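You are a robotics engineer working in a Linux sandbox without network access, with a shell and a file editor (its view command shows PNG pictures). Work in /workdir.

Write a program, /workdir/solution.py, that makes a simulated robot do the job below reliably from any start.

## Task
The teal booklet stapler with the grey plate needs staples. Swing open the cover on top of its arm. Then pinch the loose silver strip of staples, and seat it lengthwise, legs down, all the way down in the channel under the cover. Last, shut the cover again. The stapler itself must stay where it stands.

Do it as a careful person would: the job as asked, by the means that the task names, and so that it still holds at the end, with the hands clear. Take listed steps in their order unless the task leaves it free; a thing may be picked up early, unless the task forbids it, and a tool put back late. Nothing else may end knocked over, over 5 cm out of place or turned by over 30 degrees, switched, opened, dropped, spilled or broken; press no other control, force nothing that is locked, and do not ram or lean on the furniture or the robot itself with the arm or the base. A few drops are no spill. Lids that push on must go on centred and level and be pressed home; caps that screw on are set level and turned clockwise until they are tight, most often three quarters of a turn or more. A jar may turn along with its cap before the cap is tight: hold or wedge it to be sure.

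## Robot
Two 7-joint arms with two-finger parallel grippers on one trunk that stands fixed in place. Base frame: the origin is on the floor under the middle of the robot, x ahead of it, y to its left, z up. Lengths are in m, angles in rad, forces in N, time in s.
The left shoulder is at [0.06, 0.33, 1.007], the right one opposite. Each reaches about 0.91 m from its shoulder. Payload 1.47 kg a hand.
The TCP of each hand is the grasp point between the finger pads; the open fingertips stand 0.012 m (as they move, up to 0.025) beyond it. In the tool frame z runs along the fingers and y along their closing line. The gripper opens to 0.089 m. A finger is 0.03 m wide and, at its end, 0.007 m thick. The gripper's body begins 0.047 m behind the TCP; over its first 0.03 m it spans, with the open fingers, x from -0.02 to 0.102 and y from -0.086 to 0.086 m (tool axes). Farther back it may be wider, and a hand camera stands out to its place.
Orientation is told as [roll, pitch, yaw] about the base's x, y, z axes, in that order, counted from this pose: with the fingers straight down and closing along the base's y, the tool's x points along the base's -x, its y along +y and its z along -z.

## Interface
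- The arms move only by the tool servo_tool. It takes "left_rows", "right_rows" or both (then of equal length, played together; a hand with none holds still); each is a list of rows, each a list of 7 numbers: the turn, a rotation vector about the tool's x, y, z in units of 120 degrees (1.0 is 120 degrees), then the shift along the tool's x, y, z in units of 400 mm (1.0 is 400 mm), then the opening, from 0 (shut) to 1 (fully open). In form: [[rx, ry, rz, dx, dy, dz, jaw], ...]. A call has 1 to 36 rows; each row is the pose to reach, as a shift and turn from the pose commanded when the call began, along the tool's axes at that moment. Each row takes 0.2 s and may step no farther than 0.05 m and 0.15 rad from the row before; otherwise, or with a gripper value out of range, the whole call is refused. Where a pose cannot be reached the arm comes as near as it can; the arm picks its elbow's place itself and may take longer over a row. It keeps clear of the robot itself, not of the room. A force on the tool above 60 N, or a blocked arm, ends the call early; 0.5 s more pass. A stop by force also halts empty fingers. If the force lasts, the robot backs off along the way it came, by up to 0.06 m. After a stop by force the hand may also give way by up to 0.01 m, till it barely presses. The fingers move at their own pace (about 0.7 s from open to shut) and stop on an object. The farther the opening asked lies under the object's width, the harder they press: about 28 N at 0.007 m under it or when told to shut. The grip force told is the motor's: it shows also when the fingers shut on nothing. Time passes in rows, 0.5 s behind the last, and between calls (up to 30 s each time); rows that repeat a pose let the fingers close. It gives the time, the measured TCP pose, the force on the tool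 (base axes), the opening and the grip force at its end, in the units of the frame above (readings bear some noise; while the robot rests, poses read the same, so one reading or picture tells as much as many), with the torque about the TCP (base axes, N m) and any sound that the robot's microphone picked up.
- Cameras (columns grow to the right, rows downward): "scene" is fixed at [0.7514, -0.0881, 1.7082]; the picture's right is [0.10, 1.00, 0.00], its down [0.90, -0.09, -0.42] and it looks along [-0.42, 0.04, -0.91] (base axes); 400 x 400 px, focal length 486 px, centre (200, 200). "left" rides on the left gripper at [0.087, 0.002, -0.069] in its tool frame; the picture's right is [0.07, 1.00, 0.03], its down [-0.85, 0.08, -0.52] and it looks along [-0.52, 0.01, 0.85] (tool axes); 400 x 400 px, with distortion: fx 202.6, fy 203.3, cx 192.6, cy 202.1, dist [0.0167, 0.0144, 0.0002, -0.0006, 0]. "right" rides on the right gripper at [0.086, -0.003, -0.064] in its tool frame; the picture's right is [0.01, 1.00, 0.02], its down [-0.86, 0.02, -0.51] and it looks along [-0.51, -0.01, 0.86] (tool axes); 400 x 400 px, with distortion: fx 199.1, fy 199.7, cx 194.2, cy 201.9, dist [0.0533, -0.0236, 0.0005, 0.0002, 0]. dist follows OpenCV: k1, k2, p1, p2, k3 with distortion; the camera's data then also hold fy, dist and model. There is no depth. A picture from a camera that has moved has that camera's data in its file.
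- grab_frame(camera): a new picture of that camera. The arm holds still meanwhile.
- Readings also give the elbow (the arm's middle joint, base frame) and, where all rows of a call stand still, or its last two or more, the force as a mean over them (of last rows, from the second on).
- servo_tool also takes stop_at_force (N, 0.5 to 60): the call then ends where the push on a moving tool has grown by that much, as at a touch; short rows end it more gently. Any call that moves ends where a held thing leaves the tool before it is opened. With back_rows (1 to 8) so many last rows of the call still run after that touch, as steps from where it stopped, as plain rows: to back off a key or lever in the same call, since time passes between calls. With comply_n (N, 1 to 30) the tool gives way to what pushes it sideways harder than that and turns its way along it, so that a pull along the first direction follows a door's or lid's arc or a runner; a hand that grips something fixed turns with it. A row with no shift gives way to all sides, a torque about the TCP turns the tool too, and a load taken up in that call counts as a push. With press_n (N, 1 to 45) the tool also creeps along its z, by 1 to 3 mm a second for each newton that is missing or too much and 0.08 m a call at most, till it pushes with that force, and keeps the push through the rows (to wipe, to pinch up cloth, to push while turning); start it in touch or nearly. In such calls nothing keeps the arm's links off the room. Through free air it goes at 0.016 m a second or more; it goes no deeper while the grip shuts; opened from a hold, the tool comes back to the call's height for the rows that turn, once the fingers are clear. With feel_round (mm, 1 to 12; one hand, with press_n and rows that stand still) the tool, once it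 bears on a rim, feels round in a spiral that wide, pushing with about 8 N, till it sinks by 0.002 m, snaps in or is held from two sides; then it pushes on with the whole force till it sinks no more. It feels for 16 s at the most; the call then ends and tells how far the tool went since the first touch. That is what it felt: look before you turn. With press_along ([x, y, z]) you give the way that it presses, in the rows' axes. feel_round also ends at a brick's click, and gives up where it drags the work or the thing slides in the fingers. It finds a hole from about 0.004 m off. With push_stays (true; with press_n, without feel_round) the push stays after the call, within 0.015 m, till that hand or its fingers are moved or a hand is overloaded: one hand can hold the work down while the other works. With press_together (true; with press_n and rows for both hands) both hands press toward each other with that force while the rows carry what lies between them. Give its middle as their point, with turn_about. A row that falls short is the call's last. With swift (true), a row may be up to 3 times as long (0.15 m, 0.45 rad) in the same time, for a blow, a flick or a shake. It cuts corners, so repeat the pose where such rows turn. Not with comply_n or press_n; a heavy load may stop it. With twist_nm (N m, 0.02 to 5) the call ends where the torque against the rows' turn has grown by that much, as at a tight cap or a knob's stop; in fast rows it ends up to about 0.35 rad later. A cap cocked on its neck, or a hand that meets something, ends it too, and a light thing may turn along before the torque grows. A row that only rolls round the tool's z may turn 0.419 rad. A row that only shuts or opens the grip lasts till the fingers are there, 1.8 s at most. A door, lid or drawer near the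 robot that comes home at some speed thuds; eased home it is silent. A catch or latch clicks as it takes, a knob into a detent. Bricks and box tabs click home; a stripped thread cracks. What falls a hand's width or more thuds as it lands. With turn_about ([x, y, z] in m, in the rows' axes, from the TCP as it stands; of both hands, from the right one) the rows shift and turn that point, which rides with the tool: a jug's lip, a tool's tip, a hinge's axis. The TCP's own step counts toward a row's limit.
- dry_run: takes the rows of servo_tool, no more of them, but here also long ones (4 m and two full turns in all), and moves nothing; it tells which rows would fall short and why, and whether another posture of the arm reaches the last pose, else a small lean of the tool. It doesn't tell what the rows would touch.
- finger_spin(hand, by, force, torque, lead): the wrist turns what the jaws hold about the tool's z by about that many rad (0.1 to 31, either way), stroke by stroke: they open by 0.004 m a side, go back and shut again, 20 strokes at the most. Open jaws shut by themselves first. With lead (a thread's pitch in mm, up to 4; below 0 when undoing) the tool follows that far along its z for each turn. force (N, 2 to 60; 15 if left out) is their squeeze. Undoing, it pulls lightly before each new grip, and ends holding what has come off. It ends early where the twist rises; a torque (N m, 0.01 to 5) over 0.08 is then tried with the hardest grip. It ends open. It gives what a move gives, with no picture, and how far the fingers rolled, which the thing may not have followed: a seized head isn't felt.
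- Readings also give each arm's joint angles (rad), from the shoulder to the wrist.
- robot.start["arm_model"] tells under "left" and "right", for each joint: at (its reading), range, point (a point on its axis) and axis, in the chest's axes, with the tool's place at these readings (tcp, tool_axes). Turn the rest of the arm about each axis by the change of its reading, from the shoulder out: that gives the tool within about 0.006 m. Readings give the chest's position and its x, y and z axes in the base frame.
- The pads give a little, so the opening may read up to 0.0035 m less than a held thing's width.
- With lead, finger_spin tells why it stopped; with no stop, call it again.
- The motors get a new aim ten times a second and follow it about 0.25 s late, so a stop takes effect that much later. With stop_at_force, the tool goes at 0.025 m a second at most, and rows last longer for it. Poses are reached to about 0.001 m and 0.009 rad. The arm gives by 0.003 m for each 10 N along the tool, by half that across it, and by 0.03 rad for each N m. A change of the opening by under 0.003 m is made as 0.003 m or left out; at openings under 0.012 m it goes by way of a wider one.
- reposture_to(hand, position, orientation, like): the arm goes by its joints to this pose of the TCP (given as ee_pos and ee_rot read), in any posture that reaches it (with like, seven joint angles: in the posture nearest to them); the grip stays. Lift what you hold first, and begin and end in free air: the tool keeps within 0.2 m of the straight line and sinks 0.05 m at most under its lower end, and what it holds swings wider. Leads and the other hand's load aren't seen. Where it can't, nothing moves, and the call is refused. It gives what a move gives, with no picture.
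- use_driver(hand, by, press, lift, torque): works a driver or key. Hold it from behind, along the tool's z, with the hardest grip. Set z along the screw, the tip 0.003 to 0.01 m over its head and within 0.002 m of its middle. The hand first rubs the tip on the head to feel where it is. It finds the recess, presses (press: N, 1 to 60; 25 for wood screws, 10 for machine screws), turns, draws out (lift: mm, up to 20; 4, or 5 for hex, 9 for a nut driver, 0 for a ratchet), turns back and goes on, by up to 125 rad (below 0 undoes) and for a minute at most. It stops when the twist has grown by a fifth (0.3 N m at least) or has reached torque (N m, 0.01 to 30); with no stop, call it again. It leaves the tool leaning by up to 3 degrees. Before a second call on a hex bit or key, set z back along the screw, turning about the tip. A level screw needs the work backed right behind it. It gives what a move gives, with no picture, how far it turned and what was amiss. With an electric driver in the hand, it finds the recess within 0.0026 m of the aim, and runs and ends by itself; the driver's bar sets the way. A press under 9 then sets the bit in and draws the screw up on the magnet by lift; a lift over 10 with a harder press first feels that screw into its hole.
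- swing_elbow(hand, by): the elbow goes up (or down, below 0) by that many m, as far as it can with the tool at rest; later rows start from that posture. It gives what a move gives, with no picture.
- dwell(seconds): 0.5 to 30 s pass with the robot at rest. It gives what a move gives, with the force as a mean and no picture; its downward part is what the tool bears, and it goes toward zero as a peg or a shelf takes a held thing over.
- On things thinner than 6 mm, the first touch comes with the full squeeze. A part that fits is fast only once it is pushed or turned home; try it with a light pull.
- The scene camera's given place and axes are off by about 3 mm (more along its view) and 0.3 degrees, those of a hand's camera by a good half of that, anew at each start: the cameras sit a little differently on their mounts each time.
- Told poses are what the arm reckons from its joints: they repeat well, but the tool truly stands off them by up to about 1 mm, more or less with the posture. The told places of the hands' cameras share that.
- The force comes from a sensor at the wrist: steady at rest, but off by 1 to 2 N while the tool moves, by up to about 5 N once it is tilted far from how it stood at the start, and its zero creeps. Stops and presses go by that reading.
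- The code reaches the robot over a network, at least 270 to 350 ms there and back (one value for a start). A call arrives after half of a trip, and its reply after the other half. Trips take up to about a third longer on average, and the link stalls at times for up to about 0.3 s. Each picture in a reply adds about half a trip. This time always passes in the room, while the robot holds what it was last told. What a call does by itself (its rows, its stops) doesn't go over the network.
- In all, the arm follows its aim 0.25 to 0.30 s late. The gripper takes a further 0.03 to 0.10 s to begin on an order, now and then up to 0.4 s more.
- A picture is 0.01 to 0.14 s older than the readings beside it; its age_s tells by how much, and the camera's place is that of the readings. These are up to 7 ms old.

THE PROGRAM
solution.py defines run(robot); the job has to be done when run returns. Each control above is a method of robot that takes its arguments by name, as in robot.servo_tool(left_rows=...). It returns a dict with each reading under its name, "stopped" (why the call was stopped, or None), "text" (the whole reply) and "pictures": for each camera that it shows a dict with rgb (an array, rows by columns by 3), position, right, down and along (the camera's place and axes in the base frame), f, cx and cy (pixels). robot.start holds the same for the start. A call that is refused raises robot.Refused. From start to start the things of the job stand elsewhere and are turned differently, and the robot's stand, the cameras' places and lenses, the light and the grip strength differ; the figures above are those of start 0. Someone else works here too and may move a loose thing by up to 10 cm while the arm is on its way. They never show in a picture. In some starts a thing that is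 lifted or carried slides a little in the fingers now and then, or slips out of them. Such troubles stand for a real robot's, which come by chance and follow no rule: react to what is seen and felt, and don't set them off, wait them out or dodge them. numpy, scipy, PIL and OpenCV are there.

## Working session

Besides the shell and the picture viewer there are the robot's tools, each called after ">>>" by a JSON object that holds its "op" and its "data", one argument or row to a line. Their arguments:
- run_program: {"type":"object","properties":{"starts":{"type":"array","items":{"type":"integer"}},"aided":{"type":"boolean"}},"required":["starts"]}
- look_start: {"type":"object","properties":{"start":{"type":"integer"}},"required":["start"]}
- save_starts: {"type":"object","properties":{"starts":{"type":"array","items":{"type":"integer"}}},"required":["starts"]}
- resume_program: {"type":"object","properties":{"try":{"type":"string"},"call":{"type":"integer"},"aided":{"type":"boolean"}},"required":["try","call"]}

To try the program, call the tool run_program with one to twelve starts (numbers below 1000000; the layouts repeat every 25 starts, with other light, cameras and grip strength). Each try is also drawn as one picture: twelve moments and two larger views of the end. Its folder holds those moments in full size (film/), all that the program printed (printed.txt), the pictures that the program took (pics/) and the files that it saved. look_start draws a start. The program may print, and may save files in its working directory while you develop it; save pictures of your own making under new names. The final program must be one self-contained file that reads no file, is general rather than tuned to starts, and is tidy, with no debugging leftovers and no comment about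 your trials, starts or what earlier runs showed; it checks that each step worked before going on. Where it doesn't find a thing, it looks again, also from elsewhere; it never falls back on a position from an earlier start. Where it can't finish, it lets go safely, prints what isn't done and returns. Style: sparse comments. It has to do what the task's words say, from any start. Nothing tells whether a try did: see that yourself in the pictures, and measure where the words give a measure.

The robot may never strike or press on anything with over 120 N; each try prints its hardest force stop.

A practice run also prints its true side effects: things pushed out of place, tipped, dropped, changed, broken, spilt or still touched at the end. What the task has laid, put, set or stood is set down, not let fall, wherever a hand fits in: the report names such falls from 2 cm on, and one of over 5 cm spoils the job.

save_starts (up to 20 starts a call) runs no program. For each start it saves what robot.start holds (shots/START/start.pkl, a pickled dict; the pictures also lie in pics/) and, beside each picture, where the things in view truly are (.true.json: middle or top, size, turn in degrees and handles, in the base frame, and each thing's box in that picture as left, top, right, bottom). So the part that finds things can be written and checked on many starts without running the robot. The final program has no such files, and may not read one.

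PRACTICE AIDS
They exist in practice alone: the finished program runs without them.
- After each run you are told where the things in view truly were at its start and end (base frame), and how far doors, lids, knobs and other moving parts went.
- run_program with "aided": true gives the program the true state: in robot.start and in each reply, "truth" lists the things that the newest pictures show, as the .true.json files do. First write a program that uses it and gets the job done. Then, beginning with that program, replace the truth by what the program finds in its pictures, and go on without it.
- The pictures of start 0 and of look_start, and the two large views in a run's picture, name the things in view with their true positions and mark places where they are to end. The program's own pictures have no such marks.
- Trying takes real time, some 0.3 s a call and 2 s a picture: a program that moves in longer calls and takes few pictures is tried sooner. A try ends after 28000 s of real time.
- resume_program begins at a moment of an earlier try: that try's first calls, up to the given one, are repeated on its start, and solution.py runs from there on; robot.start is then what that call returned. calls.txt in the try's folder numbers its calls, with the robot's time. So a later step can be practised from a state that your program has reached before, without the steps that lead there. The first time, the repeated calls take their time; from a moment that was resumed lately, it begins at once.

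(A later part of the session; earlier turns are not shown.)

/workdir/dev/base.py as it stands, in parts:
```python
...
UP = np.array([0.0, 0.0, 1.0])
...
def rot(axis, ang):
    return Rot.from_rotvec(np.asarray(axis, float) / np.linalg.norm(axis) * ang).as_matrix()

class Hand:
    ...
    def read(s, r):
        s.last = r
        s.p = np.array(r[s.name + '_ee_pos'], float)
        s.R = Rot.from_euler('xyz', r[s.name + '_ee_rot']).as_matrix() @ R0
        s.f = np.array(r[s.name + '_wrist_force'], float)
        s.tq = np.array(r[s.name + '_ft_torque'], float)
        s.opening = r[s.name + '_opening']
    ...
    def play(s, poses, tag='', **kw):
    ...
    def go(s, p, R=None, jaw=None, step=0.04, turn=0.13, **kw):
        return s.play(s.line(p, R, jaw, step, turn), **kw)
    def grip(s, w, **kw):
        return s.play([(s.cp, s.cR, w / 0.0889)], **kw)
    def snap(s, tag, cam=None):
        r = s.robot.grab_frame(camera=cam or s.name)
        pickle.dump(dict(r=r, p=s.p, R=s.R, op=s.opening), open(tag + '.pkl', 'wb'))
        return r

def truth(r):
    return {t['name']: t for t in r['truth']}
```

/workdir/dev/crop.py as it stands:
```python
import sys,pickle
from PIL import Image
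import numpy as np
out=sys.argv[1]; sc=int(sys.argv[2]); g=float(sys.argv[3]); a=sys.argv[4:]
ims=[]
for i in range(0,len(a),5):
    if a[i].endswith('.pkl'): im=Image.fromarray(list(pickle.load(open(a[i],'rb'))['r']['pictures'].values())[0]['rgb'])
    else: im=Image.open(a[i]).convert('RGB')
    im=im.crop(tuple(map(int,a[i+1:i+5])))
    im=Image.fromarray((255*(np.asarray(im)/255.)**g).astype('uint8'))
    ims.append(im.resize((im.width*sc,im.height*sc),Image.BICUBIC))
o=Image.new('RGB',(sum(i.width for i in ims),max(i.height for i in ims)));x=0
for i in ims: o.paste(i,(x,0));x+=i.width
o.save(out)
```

```bash
cd /workdir && python3 dev/crop.py dev/m.png 5 0.7 runs/011_start3/re.pkl 160 130 250 290 runs/012_start21/re.pkl 160 130 250 290 runs/010_start21/r2.pkl 150 130 240 290
```

```text
(no output)
```

View /workdir/dev/m.png

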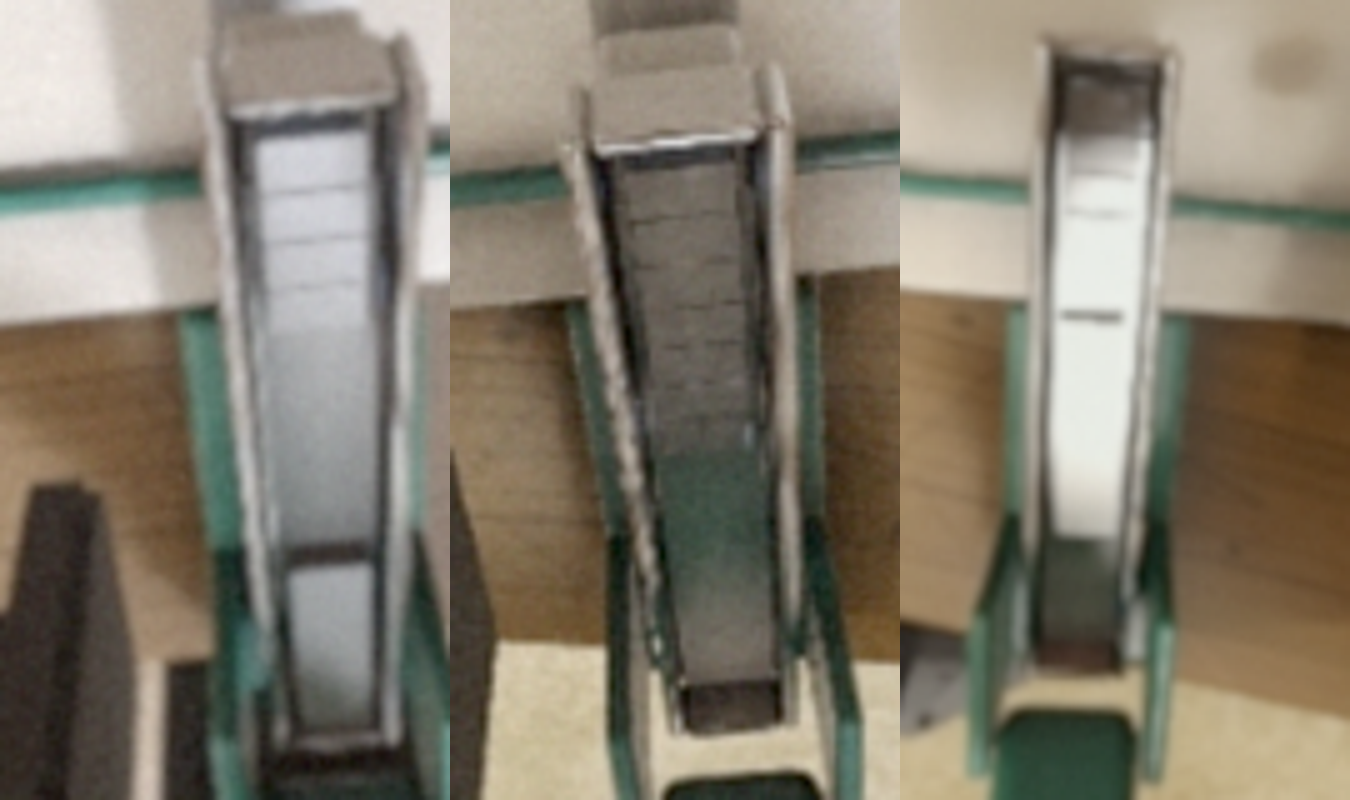

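```bash
cd /workdir && tail -8 runs/009_start3/calls.txt | tr '\n' ';'; cat > dev/ex8.py <<'E'

RB = np.diag([1.0, -1.0, -1.0]); D = np.radians
def ori(psi, tau): return rot(UP, psi) @ rot(Y, -tau) @ RB
def run(robot):
    L = Hand(robot, 'left')
    L.log = lambda r, tag='': print(tag, r['time'], np.round(Q.T @ (L.p + 0.0255 * L.R[:, 2] - piv) * 1000, 1), L.f) if tag else None
    T = truth(L.snap('c'))
    c = T['stapler cover']; piv = np.array(c['pivot']); yaw = D(T['stapler magazine']['yaw'] - 90)
    S = rot(UP, yaw); inc = D(11); Q = S @ rot(Y, -inc); R = ori(yaw, inc)
    def show(r):
        t = truth(r).get('strip of staples')
        print('  STRIP', r.get('time'), t and (np.round(Q.T @ (t['centre'] - piv) * 1000, 1), t['tilt'], t['yaw']))
    tip = lambda x, z: piv + Q @ [x, 0, z] - 0.0255 * R[:, 2]
    L.go(tip(0.056, 0.02), R, jaw=0.0); L.go(tip(0.056, -0.002), R, tag='over'); L.snap('a')
    L.go(tip(0.056, -0.02), step=0.001, stop_at_force=2, tag='touch'); show(L.snap('b'))
    z = (Q.T @ (L.p + 0.0255 * L.R[:, 2] - piv))[2]
    show(L.go(tip(0.056, z - 0.0015), tag='press'))
    show(L.go(tip(0.12, z - 0.0015), step=0.005, tag='drag')); L.snap('d')
    show(L.go(tip(0.12, z + 0.003), step=0.001, tag='lift'))
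    for k in range(6): show(L.snap('e%d' % k))
    for k in range(4): show(robot.dwell(seconds=0.5 + 3 * k))
E
cat dev/base.py dev/ex8.py > solution.py
```

```text
154 203.0 s servo_tool;155 203.3 s grab_frame;156 205.0 s servo_tool;157 205.3 s grab_frame;158 205.8 s grab_frame;159 206.2 s grab_frame;160 207.8 s servo_tool;161 208.1 s grab_frame;
```

>>> {"op": "resume_program", "data": {
  "try": "008_start3",
  "call": 161,
  "aided": true
}}

```text
start 3: the program ran to its end; ended at 250 s after 20 calls; force stops 0; side effects: none; picture: runs/013_start3/film.png
truly, at the start (base frame, m): stapler cover middle [0.502, 0.011, 0.869], turned to -0.0 degrees (shut 0.0, open 100.0); strip of staples middle [0.465, 0.22, 0.808], turned 164.0 degrees; stapler magazine top [0.511, 0.012, 0.852], turned 93.0 degrees; stapler arm middle [0.511, 0.012, 0.851], turned to -0.0 degrees (shut 0.0, open 11.0); tumbler middle [0.555, -0.251, 0.851], turned 178.0 degrees
truly, at the end (base frame, m): stapler cover middle [0.397, 0.007, 0.926], turned to 98.7 degrees (shut 0.0, open 100.0); strip of staples middle [0.454, 0.01, 0.849], turned -178.0 degrees; stapler arm middle [0.511, 0.013, 0.851], turned to -0.0 degrees (shut 0.0, open 11.0); booklet stapler middle [0.542, 0.015, 0.836], turned 93.0 degrees; tumbler middle [0.555, -0.251, 0.851], turned 178.0 degrees; tag punch middle [0.763, -0.137, 0.83], turned -75.0 degrees; pencil middle [0.806, 0.156, 0.808], turned -15.0 degrees; pencil middle [0.833, 0.119, 0.808], turned -15.0 degrees; pencil middle [0.786, 0.223, 0.808], turned -3.0 degrees; treat pouch middle [0.716, 0.348, 0.809]
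truly, parts that move: stapler cover turns from 0 (shut) to 100 (open) degrees: -0 at the start, -0 to 98.7 on the way, 98.7 at the end; stapler arm turns from 0 (shut) to 11 (open) degrees: -0 at the start, -0 to -0 on the way, -0 at the end
over 213.3 [56.4  0.5 -1.8] [0.5 0.1 0.2]
touch 217.2 [ 56.1  -0.1 -12.3] [-0.2  0.1  0.4]
   STOP stopped in row 13 (left hand): the force on the tool changed by as much as was asked; the commanded pose now lies on the row's line, as far along as the tool got
  STRIP None None
press 218.7 [ 55.6   0.1 -12.3] [ 0.2 -0.1  1.9]
  STRIP 218.7 None
drag 222.1 [120.1   0.6 -13.7] [-0.2  0.1 -0.2]
  STRIP 222.1 None
lift 224.4 [120.   -0.1  -9.2] [0.3 0.2 0. ]
  STRIP 224.4 (array([27.7, -0.5, -9.5]), 0, -178.0)
  STRIP None (array([27.7, -0.5, -9.5]), 0, -178.0)
  STRIP None (array([27.7, -0.5, -9.5]), 0, -178.0)
  STRIP None (array([27.7, -0.5, -9.5]), 0, -178.0)
  STRIP None (array([27.7, -0.5, -9.5]), 0, -178.0)
  STRIP None (array([27.7, -0.5, -9.5]), 0, -178.0)
  STRIP None (array([27.7, -0.5, -9.5]), 0, -178.0)
  STRIP 228.3 (array([27.7, -0.5, -9.5]), 0, -178.0)
  STRIP 232.7 (array([27.7, -0.5, -9.5]), 0, -178.0)
  STRIP 240.0 (array([27.7, -0.5, -9.5]), 0, -178.0)
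  STRIP 250.2 (array([27.7, -0.5, -9.5]), 0, -178.0)
```

```bash
cd /workdir && cat > dev/ex9.py <<'E'

RB = np.diag([1.0, -1.0, -1.0]); D = np.radians
def ori(psi, tau): return rot(UP, psi) @ rot(Y, -tau) @ RB
def run(robot):
    L = Hand(robot, 'left'); L.jaw = 0.010 / 0.0889
    L.log = lambda r, tag='': print(tag, r['time'], np.round(Q.T @ (L.p + 0.0255 * L.R[:, 2] - piv) * 1000, 1), L.f, L.opening) if tag else None
    T = truth(L.snap('c'))
    c = T['stapler cover']; piv = np.array(c['pivot']); yaw = D(T['stapler magazine']['yaw'] - 90)
    S = rot(UP, yaw); inc = D(11); Q = S @ rot(Y, -inc); R = ori(yaw, inc)
    def show(r):
        t = truth(r).get('strip of staples')
        print('  STRIP', r.get('time'), t and (np.round(Q.T @ (t['centre'] - piv) * 1000, 1), t['tilt'], t['yaw']))
    tip = lambda x, z: piv + Q @ [x, 0, z] - 0.0255 * R[:, 2]
    L.go(tip(0.11, -0.002), R, tag='over')
    L.go(tip(0.11, -0.02), step=0.001, stop_at_force=2, tag='touch'); show(L.snap('b'))
    z = (Q.T @ (L.p + 0.0255 * L.R[:, 2] - piv))[2]
    rows = [(L.cp, R, 0.016 / 0.0889), (tip(0.106, z + 0.001), R, 0), (tip(0.101, z), R, 0), (tip(0.097, z - 0.002), R, 0)] + [(tip(0.097, z - 0.002 - 0.001 * k), R, 0) for k in range(1, 8)]
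    show(L.play(rows, stop_at_force=1.5, tag='seat')); L.snap('d')
    show(robot.dwell(seconds=1))
    show(L.go(tip(0.097, z + 0.002), step=0.0005, tag='lift'))
    for k in range(2): show(L.snap('e%d' % k))
    for k in range(4): show(robot.dwell(seconds=0.5 + 6 * k))
E
cat dev/base.py dev/ex9.py > solution.py
```

```text
(no output)
```

>>> {"op": "resume_program", "data": {
  "try": "008_start3",
  "call": 151,
  "aided": true
}}

```text
start 3: the program ran to its end; ended at 255 s after 14 calls; force stops 0; side effects: none; picture: runs/014_start3/film.png
truly, at the start (base frame, m): stapler cover middle [0.502, 0.011, 0.869], turned to -0.0 degrees (shut 0.0, open 100.0); strip of staples middle [0.465, 0.22, 0.808], turned 164.0 degrees; stapler magazine top [0.511, 0.012, 0.852], turned 93.0 degrees; stapler arm middle [0.511, 0.012, 0.851], turned to -0.0 degrees (shut 0.0, open 11.0); tumbler middle [0.555, -0.251, 0.851], turned 178.0 degrees
truly, at the end (base frame, m): stapler cover middle [0.397, 0.007, 0.926], turned to 98.7 degrees (shut 0.0, open 100.0); stapler magazine top [0.511, 0.013, 0.852], turned 93.0 degrees; stapler arm middle [0.511, 0.013, 0.851], turned to -0.0 degrees (shut 0.0, open 11.0); booklet stapler middle [0.542, 0.015, 0.836], turned 93.0 degrees; tumbler middle [0.555, -0.251, 0.851], turned 178.0 degrees; tag punch middle [0.763, -0.137, 0.83], turned -75.0 degrees; pencil middle [0.806, 0.156, 0.808], turned -15.0 degrees; pencil middle [0.833, 0.119, 0.808], turned -15.0 degrees; pencil middle [0.786, 0.223, 0.808], turned -3.0 degrees; treat pouch middle [0.716, 0.348, 0.809]
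truly, parts that move: stapler cover turns from 0 (shut) to 100 (open) degrees: -0 at the start, -0 to 98.7 on the way, 98.7 at the end; stapler arm turns from 0 (shut) to 11 (open) degrees: -0 at the start, -0 to -0 on the way, -0 at the end
over 200.7 [109.4   0.3  -2.2] [0.  0.3 0.1] 0.0127
touch 203.0 [110.2   1.   -7.3] [0.  0.  0.7] 0.0127
   STOP stopped in row 7 (left hand): the force on the tool changed by as much as was asked; the commanded pose now lies on the row's line, as far along as the tool got
  STRIP None (array([109.3,   1.3,  -4.9]), 11, -177.0)
seat 204.7 [110.2   0.9  -7.1] [-0.1  0.1  0.1] 0.0
   STOP stopped in row 2 (left hand): the force on the tool changed by as much as was asked; the commanded pose now lies on the row's line, as far along as the tool got
  STRIP 204.7 (array([ 53.4,   2.1, -14.5]), 11, -177.0)
  STRIP 206.9 (array([ 34. ,   2.1, -14.8]), 11, -177.0)
lift 213.1 [97.9 -0.1 -5.6] [0.3 0.1 0.2] 0.0
  STRIP 213.1 (array([ 34. ,   2.1, -14.8]), 11, -177.0)
  STRIP None (array([ 34. ,   2.1, -14.8]), 11, -177.0)
  STRIP None (array([ 34. ,   2.1, -14.8]), 11, -177.0)
  STRIP 215.3 (array([ 34. ,   2.1, -14.8]), 11, -177.0)
  STRIP 222.6 (array([ 34. ,   2.1, -14.8]), 11, -177.0)
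  STRIP 235.9 (array([ 34. ,   2.1, -14.8]), 11, -177.0)
  STRIP 255.2 (array([ 34. ,   2.1, -14.8]), 11, -177.0)
```

```bash
cd /workdir && tail -7 runs/014_start3/calls.txt | tr '\n' ';'; python3 - <<'E'
s=open('dev/ex8.py').read()
s=s[:s.index("    L.go(tip(0.056, 0.02)")]+'''    L.go(tip(0.097, 0.02), R, jaw=0.0); L.grip(0.06); show(L.snap('a')); L.grip(0)
    x = 0.045
    L.go(tip(x, 0.02), R); L.go(tip(x, -0.002), R, tag='over')
    show(L.go(tip(x, -0.02), step=0.001, stop_at_force=2, tag='touch'))
    z = (Q.T @ (L.p + 0.0255 * L.R[:, 2] - piv))[2]
    show(L.go(tip(x, z - 0.001), tag='press'))
    for k in range(1, 9):
        show(L.go(tip(x + 0.005 * k, z - 0.001), step=0.002, tag='drag'))
    show(L.go(tip(x + 0.04, z + 0.003), step=0.001, tag='lift'))
    for k in range(2): show(robot.dwell(seconds=0.5 + 10 * k))
'''
open('dev/ex8.py','w').write(s)
E
cat dev/base.py dev/ex8.py > solution.py
```

```text
159 213.1 s servo_tool;160 213.4 s grab_frame;161 213.9 s grab_frame;162 215.3 s dwell;163 222.6 s dwell;164 235.9 s dwell;165 255.2 s dwell;
```

>>> {"op": "resume_program", "data": {
  "try": "014_start3",
  "call": 161,
  "aided": true
}}

```text
start 3: the program ran to its end; ended at 252 s after 20 calls; force stops 0; side effects: the hand isn't clear of staples a1; picture: runs/015_start3/film.png
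truly, at the start (base frame, m): stapler cover middle [0.502, 0.011, 0.869], turned to -0.0 degrees (shut 0.0, open 100.0); strip of staples middle [0.465, 0.22, 0.808], turned 164.0 degrees; stapler magazine top [0.511, 0.012, 0.852], turned 93.0 degrees; stapler arm middle [0.511, 0.012, 0.851], turned to -0.0 degrees (shut 0.0, open 11.0); tumbler middle [0.555, -0.251, 0.851], turned 178.0 degrees
truly, at the end (base frame, m): stapler cover middle [0.396, 0.007, 0.925], turned to 99.7 degrees (shut 0.0, open 100.0); strip of staples middle [0.456, 0.012, 0.844], turned -177.0 degrees; stapler magazine top [0.511, 0.013, 0.852], turned 93.0 degrees; stapler arm middle [0.511, 0.013, 0.851], turned to -0.0 degrees (shut 0.0, open 11.0); booklet stapler middle [0.542, 0.015, 0.836], turned 93.0 degrees; tumbler middle [0.555, -0.251, 0.851], turned 178.0 degrees; tag punch middle [0.763, -0.137, 0.83], turned -75.0 degrees; pencil middle [0.806, 0.156, 0.808], turned -15.0 degrees; pencil middle [0.833, 0.119, 0.808], turned -15.0 degrees; pencil middle [0.786, 0.223, 0.808], turned -3.0 degrees; treat pouch middle [0.716, 0.348, 0.809]
truly, parts that move: stapler cover turns from 0 (shut) to 100 (open) degrees: -0 at the start, -0 to 99.7 on the way, 99.7 at the end; stapler arm turns from 0 (shut) to 11 (open) degrees: -0 at the start, -0 to -0 on the way, -0 at the end
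  STRIP None (array([ 34. ,   2.1, -14.8]), 11, -177.0)
over 221.1 [44.5 -0.3 -1.6] [0.4 0.1 0.3]
touch 224.6 [ 44.3  -0.4 -12.1] [0.  0.1 0.7]
   STOP stopped in row 13 (left hand): the force on the tool changed by as much as was asked; the commanded pose now lies on the row's line, as far along as the tool got
  STRIP 224.6 (array([ 28.8,   1.4, -14.8]), 11, -177.0)
press 225.7 [ 44.8  -0.1 -12.1] [-0.4 -0.8  2.2]
  STRIP 225.7 (array([ 28.8,   1.4, -14.8]), 11, -177.0)
drag 227.1 [ 49.4  -0.7 -12.1] [-2.   0.   3.6]
  STRIP 227.1 (array([ 28.8,   1.4, -14.8]), 11, -177.0)
drag 228.5 [ 54.9  -0.5 -12.1] [-0.7 -0.3  1.8]
  STRIP 228.5 (array([ 28.8,   1.4, -14.8]), 11, -177.0)
drag 229.9 [ 59.7  -0.8 -12.3] [-1.3  0.   2.4]
  STRIP 229.9 (array([ 28.8,   1.4, -14.8]), 11, -177.0)
drag 231.4 [ 64.1  -0.5 -12.3] [-1.6 -0.5  3.2]
  STRIP 231.4 (array([ 28.8,   1.4, -14.8]), 11, -177.0)
drag 232.8 [ 70.4  -0.3 -12. ] [-0.3 -0.3  3. ]
  STRIP 232.8 (array([30.4,  1.4, -6.9]), 5, -177.0)
drag 234.3 [ 74.4  -0.  -13.3] [-0.2  0.1  0.1]
  STRIP 234.3 (array([ 28.8,   1.4, -14.8]), 11, -177.0)
drag 235.7 [ 79.7  -0.  -13.3] [-0.1  0.1  0. ]
  STRIP 235.7 (array([ 28.8,   1.4, -14.8]), 11, -177.0)
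drag 237.1 [ 84.4  -0.2 -12.9] [-0.1  0.  -0.1]
  STRIP 237.1 (array([ 28.8,   1.4, -14.8]), 11, -177.0)
lift 238.8 [85.3  0.  -9.3] [0.  0.3 0.1]
  STRIP 238.8 (array([ 28.8,   1.4, -14.8]), 11, -177.0)
  STRIP 240.1 (array([ 28.8,   1.4, -14.8]), 11, -177.0)
  STRIP 251.4 (array([ 28.8,   1.4, -14.8]), 11, -177.0)
```

```bash
cd /workdir && python3 - <<'E'
s=open('dev/ex9.py').read()
s=s[:s.index("    L.go(tip(0.11, -0.002)")]+'''    L.go(tip(0.11, -0.002), R)
    L.go(tip(0.11, -0.02), step=0.001, stop_at_force=2); L.snap('b')
    z = (Q.T @ (L.p + 0.0255 * L.R[:, 2] - piv))[2]
    op = 0.0165 / 0.0889
    if V == 'plain':
        L.go(tip(0.115, z + 0.0005)); r = L.play([(L.cp, R, op)], tag='rel')
    if V == 'throw':
        L.go(tip(0.06, z + 0.001))
        r = L.play([(tip(0.07, z + 0.001), R, L.jaw)] + [(tip(0.07 + 0.02 * k, z + 0.001), R, op) for k in (1, 2, 3)], tag='rel')
    if V == 'catch':
        L.go(tip(0.113, z + 0.001))
        r = L.play([(tip(0.110, z + 0.001), R, op), (tip(0.100, z + 0.001), R, 0), (tip(0.092, z), R, 0), (tip(0.09, z - 0.0055), R, 0)], tag='rel')
    def pos(r):
        t = truth(r)['strip of staples']; return np.round(Q.T @ (t['centre'] - piv) * 1000, 1).tolist()
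    print(V, pos(r), [pos(robot.dry_run(left_rows=[[0, 0, 0, 0, 0, 0, 0.5]])) for k in range(9)])
    if V == 'catch':
        r = L.go(tip(0.09, z + 0.002), step=0.001, tag='lift')
        print(V, pos(r), [pos(robot.dry_run(left_rows=[[0, 0, 0, 0, 0, 0, 0.5]])) for k in range(4)])
'''
open('dev/ex9.py','w').write(s)
E
(cat dev/base.py dev/ex9.py; echo "V='plain'") > solution.py
```

```text
(no output)
```

>>> {"op": "resume_program", "data": {
  "try": "008_start3",
  "call": 151,
  "aided": true
}}

```text
start 3: the program ran to its end; ended at 209 s after 15 calls; force stops 0; side effects: none; picture: runs/016_start3/film.png
truly, at the start (base frame, m): stapler cover middle [0.502, 0.011, 0.869], turned to -0.0 degrees (shut 0.0, open 100.0); strip of staples middle [0.465, 0.22, 0.808], turned 164.0 degrees; stapler magazine top [0.511, 0.012, 0.852], turned 93.0 degrees; stapler arm middle [0.511, 0.012, 0.851], turned to -0.0 degrees (shut 0.0, open 11.0); tumbler middle [0.555, -0.251, 0.851], turned 178.0 degrees
truly, at the end (base frame, m): stapler cover middle [0.397, 0.007, 0.926], turned to 98.7 degrees (shut 0.0, open 100.0); strip of staples middle [0.461, 0.01, 0.845], turned -178.0 degrees; stapler magazine top [0.511, 0.013, 0.852], turned 93.0 degrees; stapler arm middle [0.511, 0.013, 0.851], turned to -0.0 degrees (shut 0.0, open 11.0); booklet stapler middle [0.542, 0.015, 0.836], turned 93.0 degrees; tumbler middle [0.555, -0.251, 0.851], turned 178.0 degrees; tag punch middle [0.763, -0.137, 0.83], turned -75.0 degrees; pencil middle [0.806, 0.156, 0.808], turned -15.0 degrees; pencil middle [0.833, 0.119, 0.808], turned -15.0 degrees; pencil middle [0.786, 0.223, 0.808], turned -3.0 degrees; treat pouch middle [0.716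, 0.348, 0.809]
truly, parts that move: stapler cover turns from 0 (shut) to 100 (open) degrees: -0 at the start, -0 to 98.7 on the way, 98.7 at the end; stapler arm turns from 0 (shut) to 11 (open) degrees: -0 at the start, -0 to -0 on the way, -0 at the end
   STOP stopped in row 8 (left hand): the force on the tool changed by as much as was asked; the commanded pose now lies on the row's line, as far along as the tool got
rel 206.1 [114.2   0.   -6.9] [-0.2  0.2  0.3] 0.0161
plain [33.8, -0.9, -14.7] [[33.8, -0.9, -14.7], [33.8, -0.9, -14.7], [33.8, -0.9, -14.7], [33.8, -0.9, -14.7], [33.8, -0.9, -14.7], [33.8, -0.9, -14.7], [33.8, -0.9, -14.7], [33.8, -0.9, -14.7], [33.8, -0.9, -14.7]]
```

```bash
cd /workdir && tail -10 runs/016_start3/calls.txt | tr '\n' ';'; (cat dev/base.py dev/ex9.py; echo "V='throw'") > solution.py
```

```text
157 206.1 s servo_tool;158 206.4 s dry_run;159 206.7 s dry_run;160 207.0 s dry_run;161 207.3 s dry_run;162 207.6 s dry_run;163 207.9 s dry_run;164 208.2 s dry_run;165 208.5 s dry_run;166 208.8 s dry_run;
```

>>> {"op": "resume_program", "data": {
  "try": "008_start3",
  "call": 151,
  "aided": true
}}

```text
start 3: the program ran to its end; ended at 209 s after 15 calls; force stops 0; side effects: none; picture: runs/017_start3/film.png
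truly, at the start (base frame, m): stapler cover middle [0.502, 0.011, 0.869], turned to -0.0 degrees (shut 0.0, open 100.0); strip of staples middle [0.465, 0.22, 0.808], turned 164.0 degrees; stapler magazine top [0.511, 0.012, 0.852], turned 93.0 degrees; stapler arm middle [0.511, 0.012, 0.851], turned to -0.0 degrees (shut 0.0, open 11.0); tumbler middle [0.555, -0.251, 0.851], turned 178.0 degrees
truly, at the end (base frame, m): stapler cover middle [0.397, 0.007, 0.926], turned to 98.7 degrees (shut 0.0, open 100.0); strip of staples middle [0.459, 0.01, 0.845], turned -172.0 degrees; stapler magazine top [0.511, 0.013, 0.852], turned 93.0 degrees; stapler arm middle [0.511, 0.013, 0.851], turned to -0.0 degrees (shut 0.0, open 11.0); booklet stapler middle [0.542, 0.015, 0.836], turned 93.0 degrees; tumbler middle [0.555, -0.251, 0.851], turned 178.0 degrees; tag punch middle [0.763, -0.137, 0.83], turned -75.0 degrees; pencil middle [0.806, 0.156, 0.808], turned -15.0 degrees; pencil middle [0.833, 0.119, 0.808], turned -15.0 degrees; pencil middle [0.786, 0.223, 0.808], turned -3.0 degrees; treat pouch middle [0.716, 0.348, 0.809]
truly, parts that move: stapler cover turns from 0 (shut) to 100 (open) degrees: -0 at the start, -0 to 98.7 on the way, 98.7 at the end; stapler arm turns from 0 (shut) to 11 (open) degrees: -0 at the start, -0 to -0 on the way, -0 at the end
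   STOP stopped in row 7 (left hand): the force on the tool changed by as much as was asked; the commanded pose now lies on the row's line, as far along as the tool got
rel 206.3 [129.3  -0.   -6.1] [0.1 0.1 0. ] 0.0161
throw [31.9, -0.8, -14.3] [[31.9, -0.8, -14.3], [31.9, -0.8, -14.3], [31.9, -0.8, -14.3], [31.9, -0.8, -14.3], [31.9, -0.8, -14.3], [31.9, -0.8, -14.3], [31.9, -0.8, -14.3], [31.9, -0.8, -14.3], [31.9, -0.8, -14.3]]
```

```bash
cd /workdir && (cat dev/base.py dev/ex9.py; echo "V='catch'") > solution.py
```

```text
(no output)
```

>>> {"op": "resume_program", "data": {
  "try": "008_start3",
  "call": 151,
  "aided": true
}}

```text
start 3: the program ran to its end; ended at 213 s after 20 calls; force stops 0; side effects: the hand isn't clear of staples a1; picture: runs/018_start3/film.png
truly, at the start (base frame, m): stapler cover middle [0.502, 0.011, 0.869], turned to -0.0 degrees (shut 0.0, open 100.0); strip of staples middle [0.465, 0.22, 0.808], turned 164.0 degrees; stapler magazine top [0.511, 0.012, 0.852], turned 93.0 degrees; stapler arm middle [0.511, 0.012, 0.851], turned to -0.0 degrees (shut 0.0, open 11.0); tumbler middle [0.555, -0.251, 0.851], turned 178.0 degrees
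truly, at the end (base frame, m): stapler cover middle [0.397, 0.007, 0.926], turned to 98.7 degrees (shut 0.0, open 100.0); strip of staples middle [0.461, 0.014, 0.845], turned -177.0 degrees; stapler magazine top [0.511, 0.013, 0.852], turned 93.0 degrees; stapler arm middle [0.511, 0.013, 0.851], turned to -0.0 degrees (shut 0.0, open 11.0); booklet stapler middle [0.542, 0.015, 0.836], turned 93.0 degrees; tumbler middle [0.555, -0.251, 0.851], turned 178.0 degrees; tag punch middle [0.763, -0.137, 0.83], turned -75.0 degrees; pencil middle [0.806, 0.156, 0.808], turned -15.0 degrees; pencil middle [0.833, 0.119, 0.808], turned -15.0 degrees; pencil middle [0.786, 0.223, 0.808], turned -3.0 degrees; treat pouch middle [0.716, 0.348, 0.809]
truly, parts that move: stapler cover turns from 0 (shut) to 100 (open) degrees: -0 at the start, -0 to 98.7 on the way, 98.7 at the end; stapler arm turns from 0 (shut) to 11 (open) degrees: -0 at the start, -0 to -0 on the way, -0 at the end
   STOP stopped in row 8 (left hand): the force on the tool changed by as much as was asked; the commanded pose now lies on the row's line, as far along as the tool got
rel 206.2 [ 89.3   0.1 -12.8] [ 0.2 -0.1  0.3] 0.0
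catch [34.0, 3.1, -14.8] [[34.0, 3.1, -14.8], [34.0, 3.1, -14.8], [34.0, 3.1, -14.8], [34.0, 3.1, -14.8], [34.0, 3.1, -14.8], [34.0, 3.1, -14.8], [34.0, 3.1, -14.8], [34.0, 3.1, -14.8], [34.0, 3.1, -14.8]]
lift 211.3 [89.8  0.1 -4.8] [0.4 0.1 0. ] 0.0
catch [34.0, 3.1, -14.8] [[34.0, 3.1, -14.8], [34.0, 3.1, -14.8], [34.0, 3.1, -14.8], [34.0, 3.1, -14.8]]
```

```bash
cd /workdir && ls && ls dev runs && cat dev/base.py && cat dev/ex6.py
```

```text
dev
pics
runs
shots
solution.py
start0
dev:
all_left.png
all_right.png
all_scene.png
base.py
crop.py
ex1.py
ex2.py
ex3.py
ex4.py
ex5.py
ex6.py
ex7.py
ex8.py
ex9.py
geo.py
m.png
mont.py
pk.py
summ.py
summ2.py
t1.py

runs:
003_start0
004_start0
007_start3
008_start3
009_start3
010_start21
010_start4
010_start7
010_start9
011_start3
012_start21
013_start3
014_start3
015_start3
016_start3
017_start3
018_start3
import pickle
import numpy as np
import cv2
from scipy.spatial.transform import Rotation as Rot
np.set_printoptions(suppress=True, precision=4, linewidth=200)

R0 = np.diag([-1.0, 1.0, -1.0])
UP = np.array([0.0, 0.0, 1.0])
Y = np.array([0.0, 1.0, 0.0])

def rot(axis, ang):
    return Rot.from_rotvec(np.asarray(axis, float) / np.linalg.norm(axis) * ang).as_matrix()

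class Hand:
    def __init__(s, robot, name):
        s.robot, s.name = robot, name
        s.jaw = min(1.0, robot.start[name + '_opening'] / 0.0889)
        s.shoulder = np.array([0.06, 0.33 if name == 'left' else -0.33, 1.007])
        s.read(robot.start)
        s.cp, s.cR = s.p.copy(), s.R.copy()
    def margin(s, p, R):
        d = p - 0.247 * R[:, 2] - s.shoulder
        a = d @ R[:, 2]
        return 0.649 - np.hypot(a, np.linalg.norm(d - a * R[:, 2]) - 0.076)
    def read(s, r):
        s.last = r
        s.p = np.array(r[s.name + '_ee_pos'], float)
        s.R = Rot.from_euler('xyz', r[s.name + '_ee_rot']).as_matrix() @ R0
        s.f = np.array(r[s.name + '_wrist_force'], float)
        s.tq = np.array(r[s.name + '_ft_torque'], float)
        s.opening = r[s.name + '_opening']
    def rows(s, poses):
        out = []
        for p, R, jaw in poses:
            rv = Rot.from_matrix(s.cR.T @ R).as_rotvec() / np.radians(120)
            out.append([*map(float, rv), *map(float, s.cR.T @ (p - s.cp) / 0.4), float(jaw)])
        return out
    def play(s, poses, tag='', **kw):
        for i in range(0, len(poses), 36):
            part = poses[i:i + 36]
            r = s.robot.servo_tool(**{s.name + '_rows': s.rows(part)}, **kw)
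            s.read(r)
            s.cp, s.cR, s.jaw = part[-1]
            s.log(r, tag)
            if r['stopped'] or 'out of reach' in r['text']:
                print('   STOP', r['stopped'])
                s.cp, s.cR = s.p.copy(), s.R.copy()
                break
        return r
    def log(s, r, tag=''):
        print(tag, s.name[0], 't', r['time'], 'p', s.p, 'e', np.round((s.p - s.cp) * 1000, 1), 're', np.round(Rot.from_matrix(s.R @ s.cR.T).as_rotvec(), 3), 'f', s.f, 'tq', s.tq, 'op', s.opening, r[s.name + '_gripper_force'], 'm %.3f' % s.margin(s.p, s.R))
        for l in r['text'].split('\n'):
            if not l.startswith(('time', 'left_', 'right_', 'chest', 'left joints', 'right joints')):
                print('    TEXT', l)
    def line(s, p, R=None, jaw=None, step=0.04, turn=0.13, start=None):
        p0, Ra = start if start else (s.cp, s.cR)
        R = Ra if R is None else R
        jaw = s.jaw if jaw is None else jaw
        p = np.asarray(p, float)
        rv = Rot.from_matrix(R @ Ra.T).as_rotvec()
        n = max(1, int(np.ceil(max(np.linalg.norm(p - p0) / step, np.linalg.norm(rv) / turn))))
        return [(p0 + (p - p0) * k / n, Rot.from_rotvec(rv * k / n).as_matrix() @ Ra, jaw) for k in range(1, n + 1)]
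    def go(s, p, R=None, jaw=None, step=0.04, turn=0.13, **kw):
        return s.play(s.line(p, R, jaw, step, turn), **kw)
    def grip(s, w, **kw):
        return s.play([(s.cp, s.cR, w / 0.0889)], **kw)
    def snap(s, tag, cam=None):
        r = s.robot.grab_frame(camera=cam or s.name)
        pickle.dump(dict(r=r, p=s.p, R=s.R, op=s.opening), open(tag + '.pkl', 'wb'))
        return r

def truth(r):
    return {t['name']: t for t in r['truth']}

RB = np.diag([1.0, -1.0, -1.0])
D = np.radians
def ori(psi, tau): return rot(UP, psi) @ rot(Y, -tau) @ RB
def wrap(a): return (a + np.pi) % (2 * np.pi) - np.pi
def path(h, p, psi, tau, jaw=None, n=None, step=0.04):
    p = np.asarray(p, float); jaw = h.jaw if jaw is None else jaw
    n = n or max(1, int(np.ceil(max(np.linalg.norm(p - h.cp) / step, np.hypot(psi - h.psi, tau - h.tau) / 0.125))))
    out = [(h.cp + (p - h.cp) * k / n, ori(h.psi + (psi - h.psi) * k / n, h.tau + (tau - h.tau) * k / n), jaw) for k in range(1, n + 1)]
    h.psi, h.tau = psi, tau
    return out
def mv(h, p, psi=None, tau=None, jaw=None, step=0.04, **kw):
    return h.play(path(h, p, h.psi if psi is None else psi, h.tau if tau is None else tau, jaw, step=step), **kw)
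def both(robot, L, H, a, b, n):
    A, B = path(L, *a, n=n), path(H, *b, n=n)
    r = robot.servo_tool(left_rows=L.rows(A), right_rows=H.rows(B))
    for h, P in ((L, A), (H, B)):
        h.read(r); h.cp, h.cR, h.jaw = P[-1]; h.log(r, 'both')

def run(robot):
    T = truth(robot.start)
    L, H = Hand(robot, 'left'), Hand(robot, 'right')
    L.psi, H.psi, L.tau, H.tau = -np.pi, np.pi, 0, 0
    def snap(h, tag, cam=None):
        r = h.snap(tag, cam); T.update(truth(r)); return r
    both(robot, L, H, ([0.40, 0.19, 1.15], -np.pi, 0), ([0.40, -0.21, 1.15], np.pi, 0), 7)
    both(robot, L, H, ([0.45, 0.19, 1.15], 0, 0), ([0.45, -0.21, 1.15], 0, 0), 22)
    k = 0
    for x, ys in ((0.52, np.linspace(0.0, 0.4, 6)), (0.60, np.linspace(0.4, 0.0, 6))):
        for y in ys:
            both(robot, L, H, ([x, y, 1.13], 0, D(20)), ([x, y - 0.4, 1.13], 0, D(20)), 6 if k == 0 else 2)
            snap(L, 'svl%02d' % k); snap(H, 'svr%02d' % k); k += 1
    c = T['stapler cover']
    piv = np.array(c['pivot']); h = np.array(c['handles'][0])
    yaw = np.arctan2(*(h - piv)[1::-1]); S = rot(UP, yaw); a0 = D(c['now']); inc = D(11)
    Q = S @ rot(Y, -inc)
    def show(tag):
        s = T['strip of staples']; c = T['stapler cover']
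        print('##', tag, 'cover', c['now'], 'moved', (c['pivot'] - piv) * 1000, 'tilt', T['booklet stapler']['tilt'], 'strip', s['centre'], np.round(Q.T @ np.subtract(s['centre'], c['pivot']) * 1000, 1), s['yaw'], s['tilt'])
    park = {L: [0.36, 0.42, 1.16], H: [0.36, -0.42, 1.16]}
    mv(L, park[L], 0, 0)
    mv(H, piv + S @ [0.12, 0, 0.28], yaw, D(20))
    mv(H, piv + S @ [0.07, 0.0, 0.15], yaw - D(50), D(0)); snap(H, 'f0')
    mv(H, piv + S @ [0.07, 0.0, 0.15], yaw + D(50), D(10)); snap(H, 'f1')
    mv(H, piv + S @ [0.125, 0, 0.13], yaw, D(10)); snap(H, 'f2')
    def at(a, back=0.0):
        tau = D(10) + max(0, a - D(35))
        R = ori(yaw, tau)
        return piv + S @ rot(Y, -a - inc) @ [0.135, 0, 0] - (back + 0.018) * R[:, 2], R, tau
    def swing(a, b, dn=0.06, **kw):
        n = max(4, int(abs(b - a) / dn) + 1)
        r = H.play([(*at(x)[:2], H.jaw) for x in np.linspace(a, b, n + 1)[1:]] + [(*at(b)[:2], H.jaw)] * 2, tag='sw%.1f' % np.degrees(b), **kw)
        H.tau = at(b)[2]
    mv(H, at(a0, 0.03)[0], yaw, at(a0)[2], jaw=0.55); snap(H, 'f3')
    mv(H, at(a0)[0], step=0.015); H.grip(0.029, tag='grip')
    a = a0
    if a0 < 0.02:
        for b in D([0.6, 1.0, 1.4, 1.8, 2.4, 4]):
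            swing(a, b); a = b
        snap(H, 'c0'); show('unlatched')
    swing(a, D(96))
    H.grip(0.05); mv(H, at(D(96), 0.04)[0]); snap(H, 'c1'); show('open')
    mv(H, H.cp + 0.07 * UP)
    mv(H, piv + S @ [0.11, 0, 0.21], yaw, D(15)); snap(H, 'c2')
    mv(H, piv + S @ [0.07, 0, 0.21], yaw + D(50), D(10)); snap(H, 'c3')
    mv(H, [*H.cp[:2], 1.13], yaw, D(15))
    sc = np.array(T['strip of staples']['centre'])
    P = L if sc[1] > 0 else H
    if P is L: mv(H, park[H], 0, 0)
    snap(P, 'sc1', 'scene')
    def clear(p):
        return min([np.linalg.norm(np.subtract(t['centre'], p)[:2]) - 0.5 * max(t['size'][:2]) for n, t in T.items() if 'stapl' not in n and 'foot_top_z' in t and t['size'][2] > 0.05] + [0.12])
    def pick(tag, ends=False, tau=0):
        for it, hh in enumerate((0.30, 0.12, 0.04, 0.015)):
            st = T['strip of staples']; sc = np.array(st['centre']); table = st['foot_top_z'][0]
            az = np.arctan2(*(sc - P.shoulder)[1::-1])
            opts = [az + wrap(D(st['yaw'] + k + 90 * ends) - az) for k in (0, 180)]
            psi = max(opts, key=lambda q: clear(sc + rot(UP, q) @ [0.09, 0, 0]) * (not ends) - 0.015 * abs(q - az) - (abs(q - az) > 2.6)) if it == 0 else min(opts, key=lambda q: abs(q - P.psi))
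            t = tau
            tip = np.array([*sc[:2], table + hh + 0.015 * np.sin(tau)])
            if it == 0:
                while P.margin(tip - 0.0257 * ori(psi, t)[:, 2], ori(psi, t)) < 0.015: tip -= rot(UP, az) @ [0.01, 0, 0]
            else:
                while P.margin(tip - 0.0257 * ori(psi, t)[:, 2], ori(psi, t)) < 0.005: tip -= rot(UP, az) @ [0.003, 0, 0]
            mv(P, tip - 0.0257 * ori(psi, t)[:, 2], psi, t, jaw=1.0 if it < 2 else (0.8 if ends else 0.36)); snap(P, tag + '%d' % it); show(tag)
        mv(P, P.cp - 0.03 * UP, step=0.0015, stop_at_force=2, tag='touch')
        mv(P, P.cp + (0.0055 if ends else 0.002) * UP)
        P.grip(0.049 if ends else 0.010, tag='grip'); snap(P, tag + 'g')
        mv(P, P.cp + 0.025 * UP, step=0.01); snap(P, tag + 'h'); show('lifted')
        return table
    if P.margin(sc + 0.025 * UP, RB) < 0.015:
        table = pick('e', True, D(25))
        mv(P, [*(piv + S @ [0.28, -0.14, 0])[:2], P.cp[2]])
        mv(P, [*(piv + S @ [0.12, -0.14, 0])[:2], P.cp[2]])
        mv(P, P.cp - 0.04 * UP, step=0.0015, stop_at_force=2, tag='touch')
        P.grip(0.065); mv(P, P.cp + 0.2 * UP); snap(P, 'staged'); show('staged')
    table = pick('p')
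    goal = piv + Q @ [0.085, 0, -0.007]
    R = ori(yaw, inc)
    over = lambda hh: goal - (hh + 0.0257) * R[:, 2]
    blocked = min(clear(P.cp + (goal - P.cp) * s) for s in np.linspace(0, 1, 20)) < 0.115
    z = table + (0.22 if blocked else 0.125)
    mv(P, [*P.cp[:2], z], tag='up')
    mv(P, [*over(0.05)[:2], z], yaw, inc + D(5), tag='carry'); snap(P, 'h0'); show('carried')
    if P.opening > 0.0115:
        mv(P, over(0.03), yaw, inc); snap(P, 'h1')
        goal = np.array(T['stapler cover']['pivot']) + Q @ [0.085, 0, -0.007]
        mv(P, over(0.008)); snap(P, 'h2'); show('over')
        mv(P, over(-0.005), step=0.001, stop_at_force=2, tag='rim'); snap(P, 'h3'); show('rim')
        P.grip(0.017); snap(P, 'r0'); show('rel')
        mv(P, over(0.02), step=0.01); P.grip(0.07); snap(P, 'r1'); show('rel')
    mv(P, over(0.07), jaw=1.0); snap(P, 'r2'); show('rel')
    mv(P, piv + S @ [0.09, 0, 0.21], yaw, D(20))
    if P is L:
        mv(P, piv + S @ [0.05, 0, 0.29], yaw, D(20))
        mv(L, park[L], 0, 0)
        mv(H, piv + S @ [0.0, 0, 0.29], yaw, D(30))
    piv0 = piv; piv = np.array(T['stapler cover']['pivot']); a = D(T['stapler cover']['now'])
    mv(H, at(a, 0.04)[0] + 0.07 * UP, yaw, at(a)[2], jaw=0.55); snap(H, 'd0')
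    mv(H, at(a, 0.04)[0]); mv(H, at(a)[0], step=0.015); H.grip(0.029, tag='grip')
    swing(a, D(6)); snap(H, 'd1'); show('near')
    H.grip(0.05); mv(H, at(D(6), 0.045)[0]); snap(H, 'd2'); H.grip(0.0)
    mv(H, at(0, 0.0)[0], step=0.002, stop_at_force=8, tag='press'); snap(H, 'd3'); show('pressed')
    mv(H, at(0, 0.04)[0]); mv(H, piv + S @ [0.125, 0, 0.13], yaw, D(10), jaw=1.0); snap(H, 'z0')
    mv(H, piv + S @ [0.07, 0.0, 0.13], yaw + D(60), D(5)); snap(H, 'z1'); piv = piv0; show('end')
```

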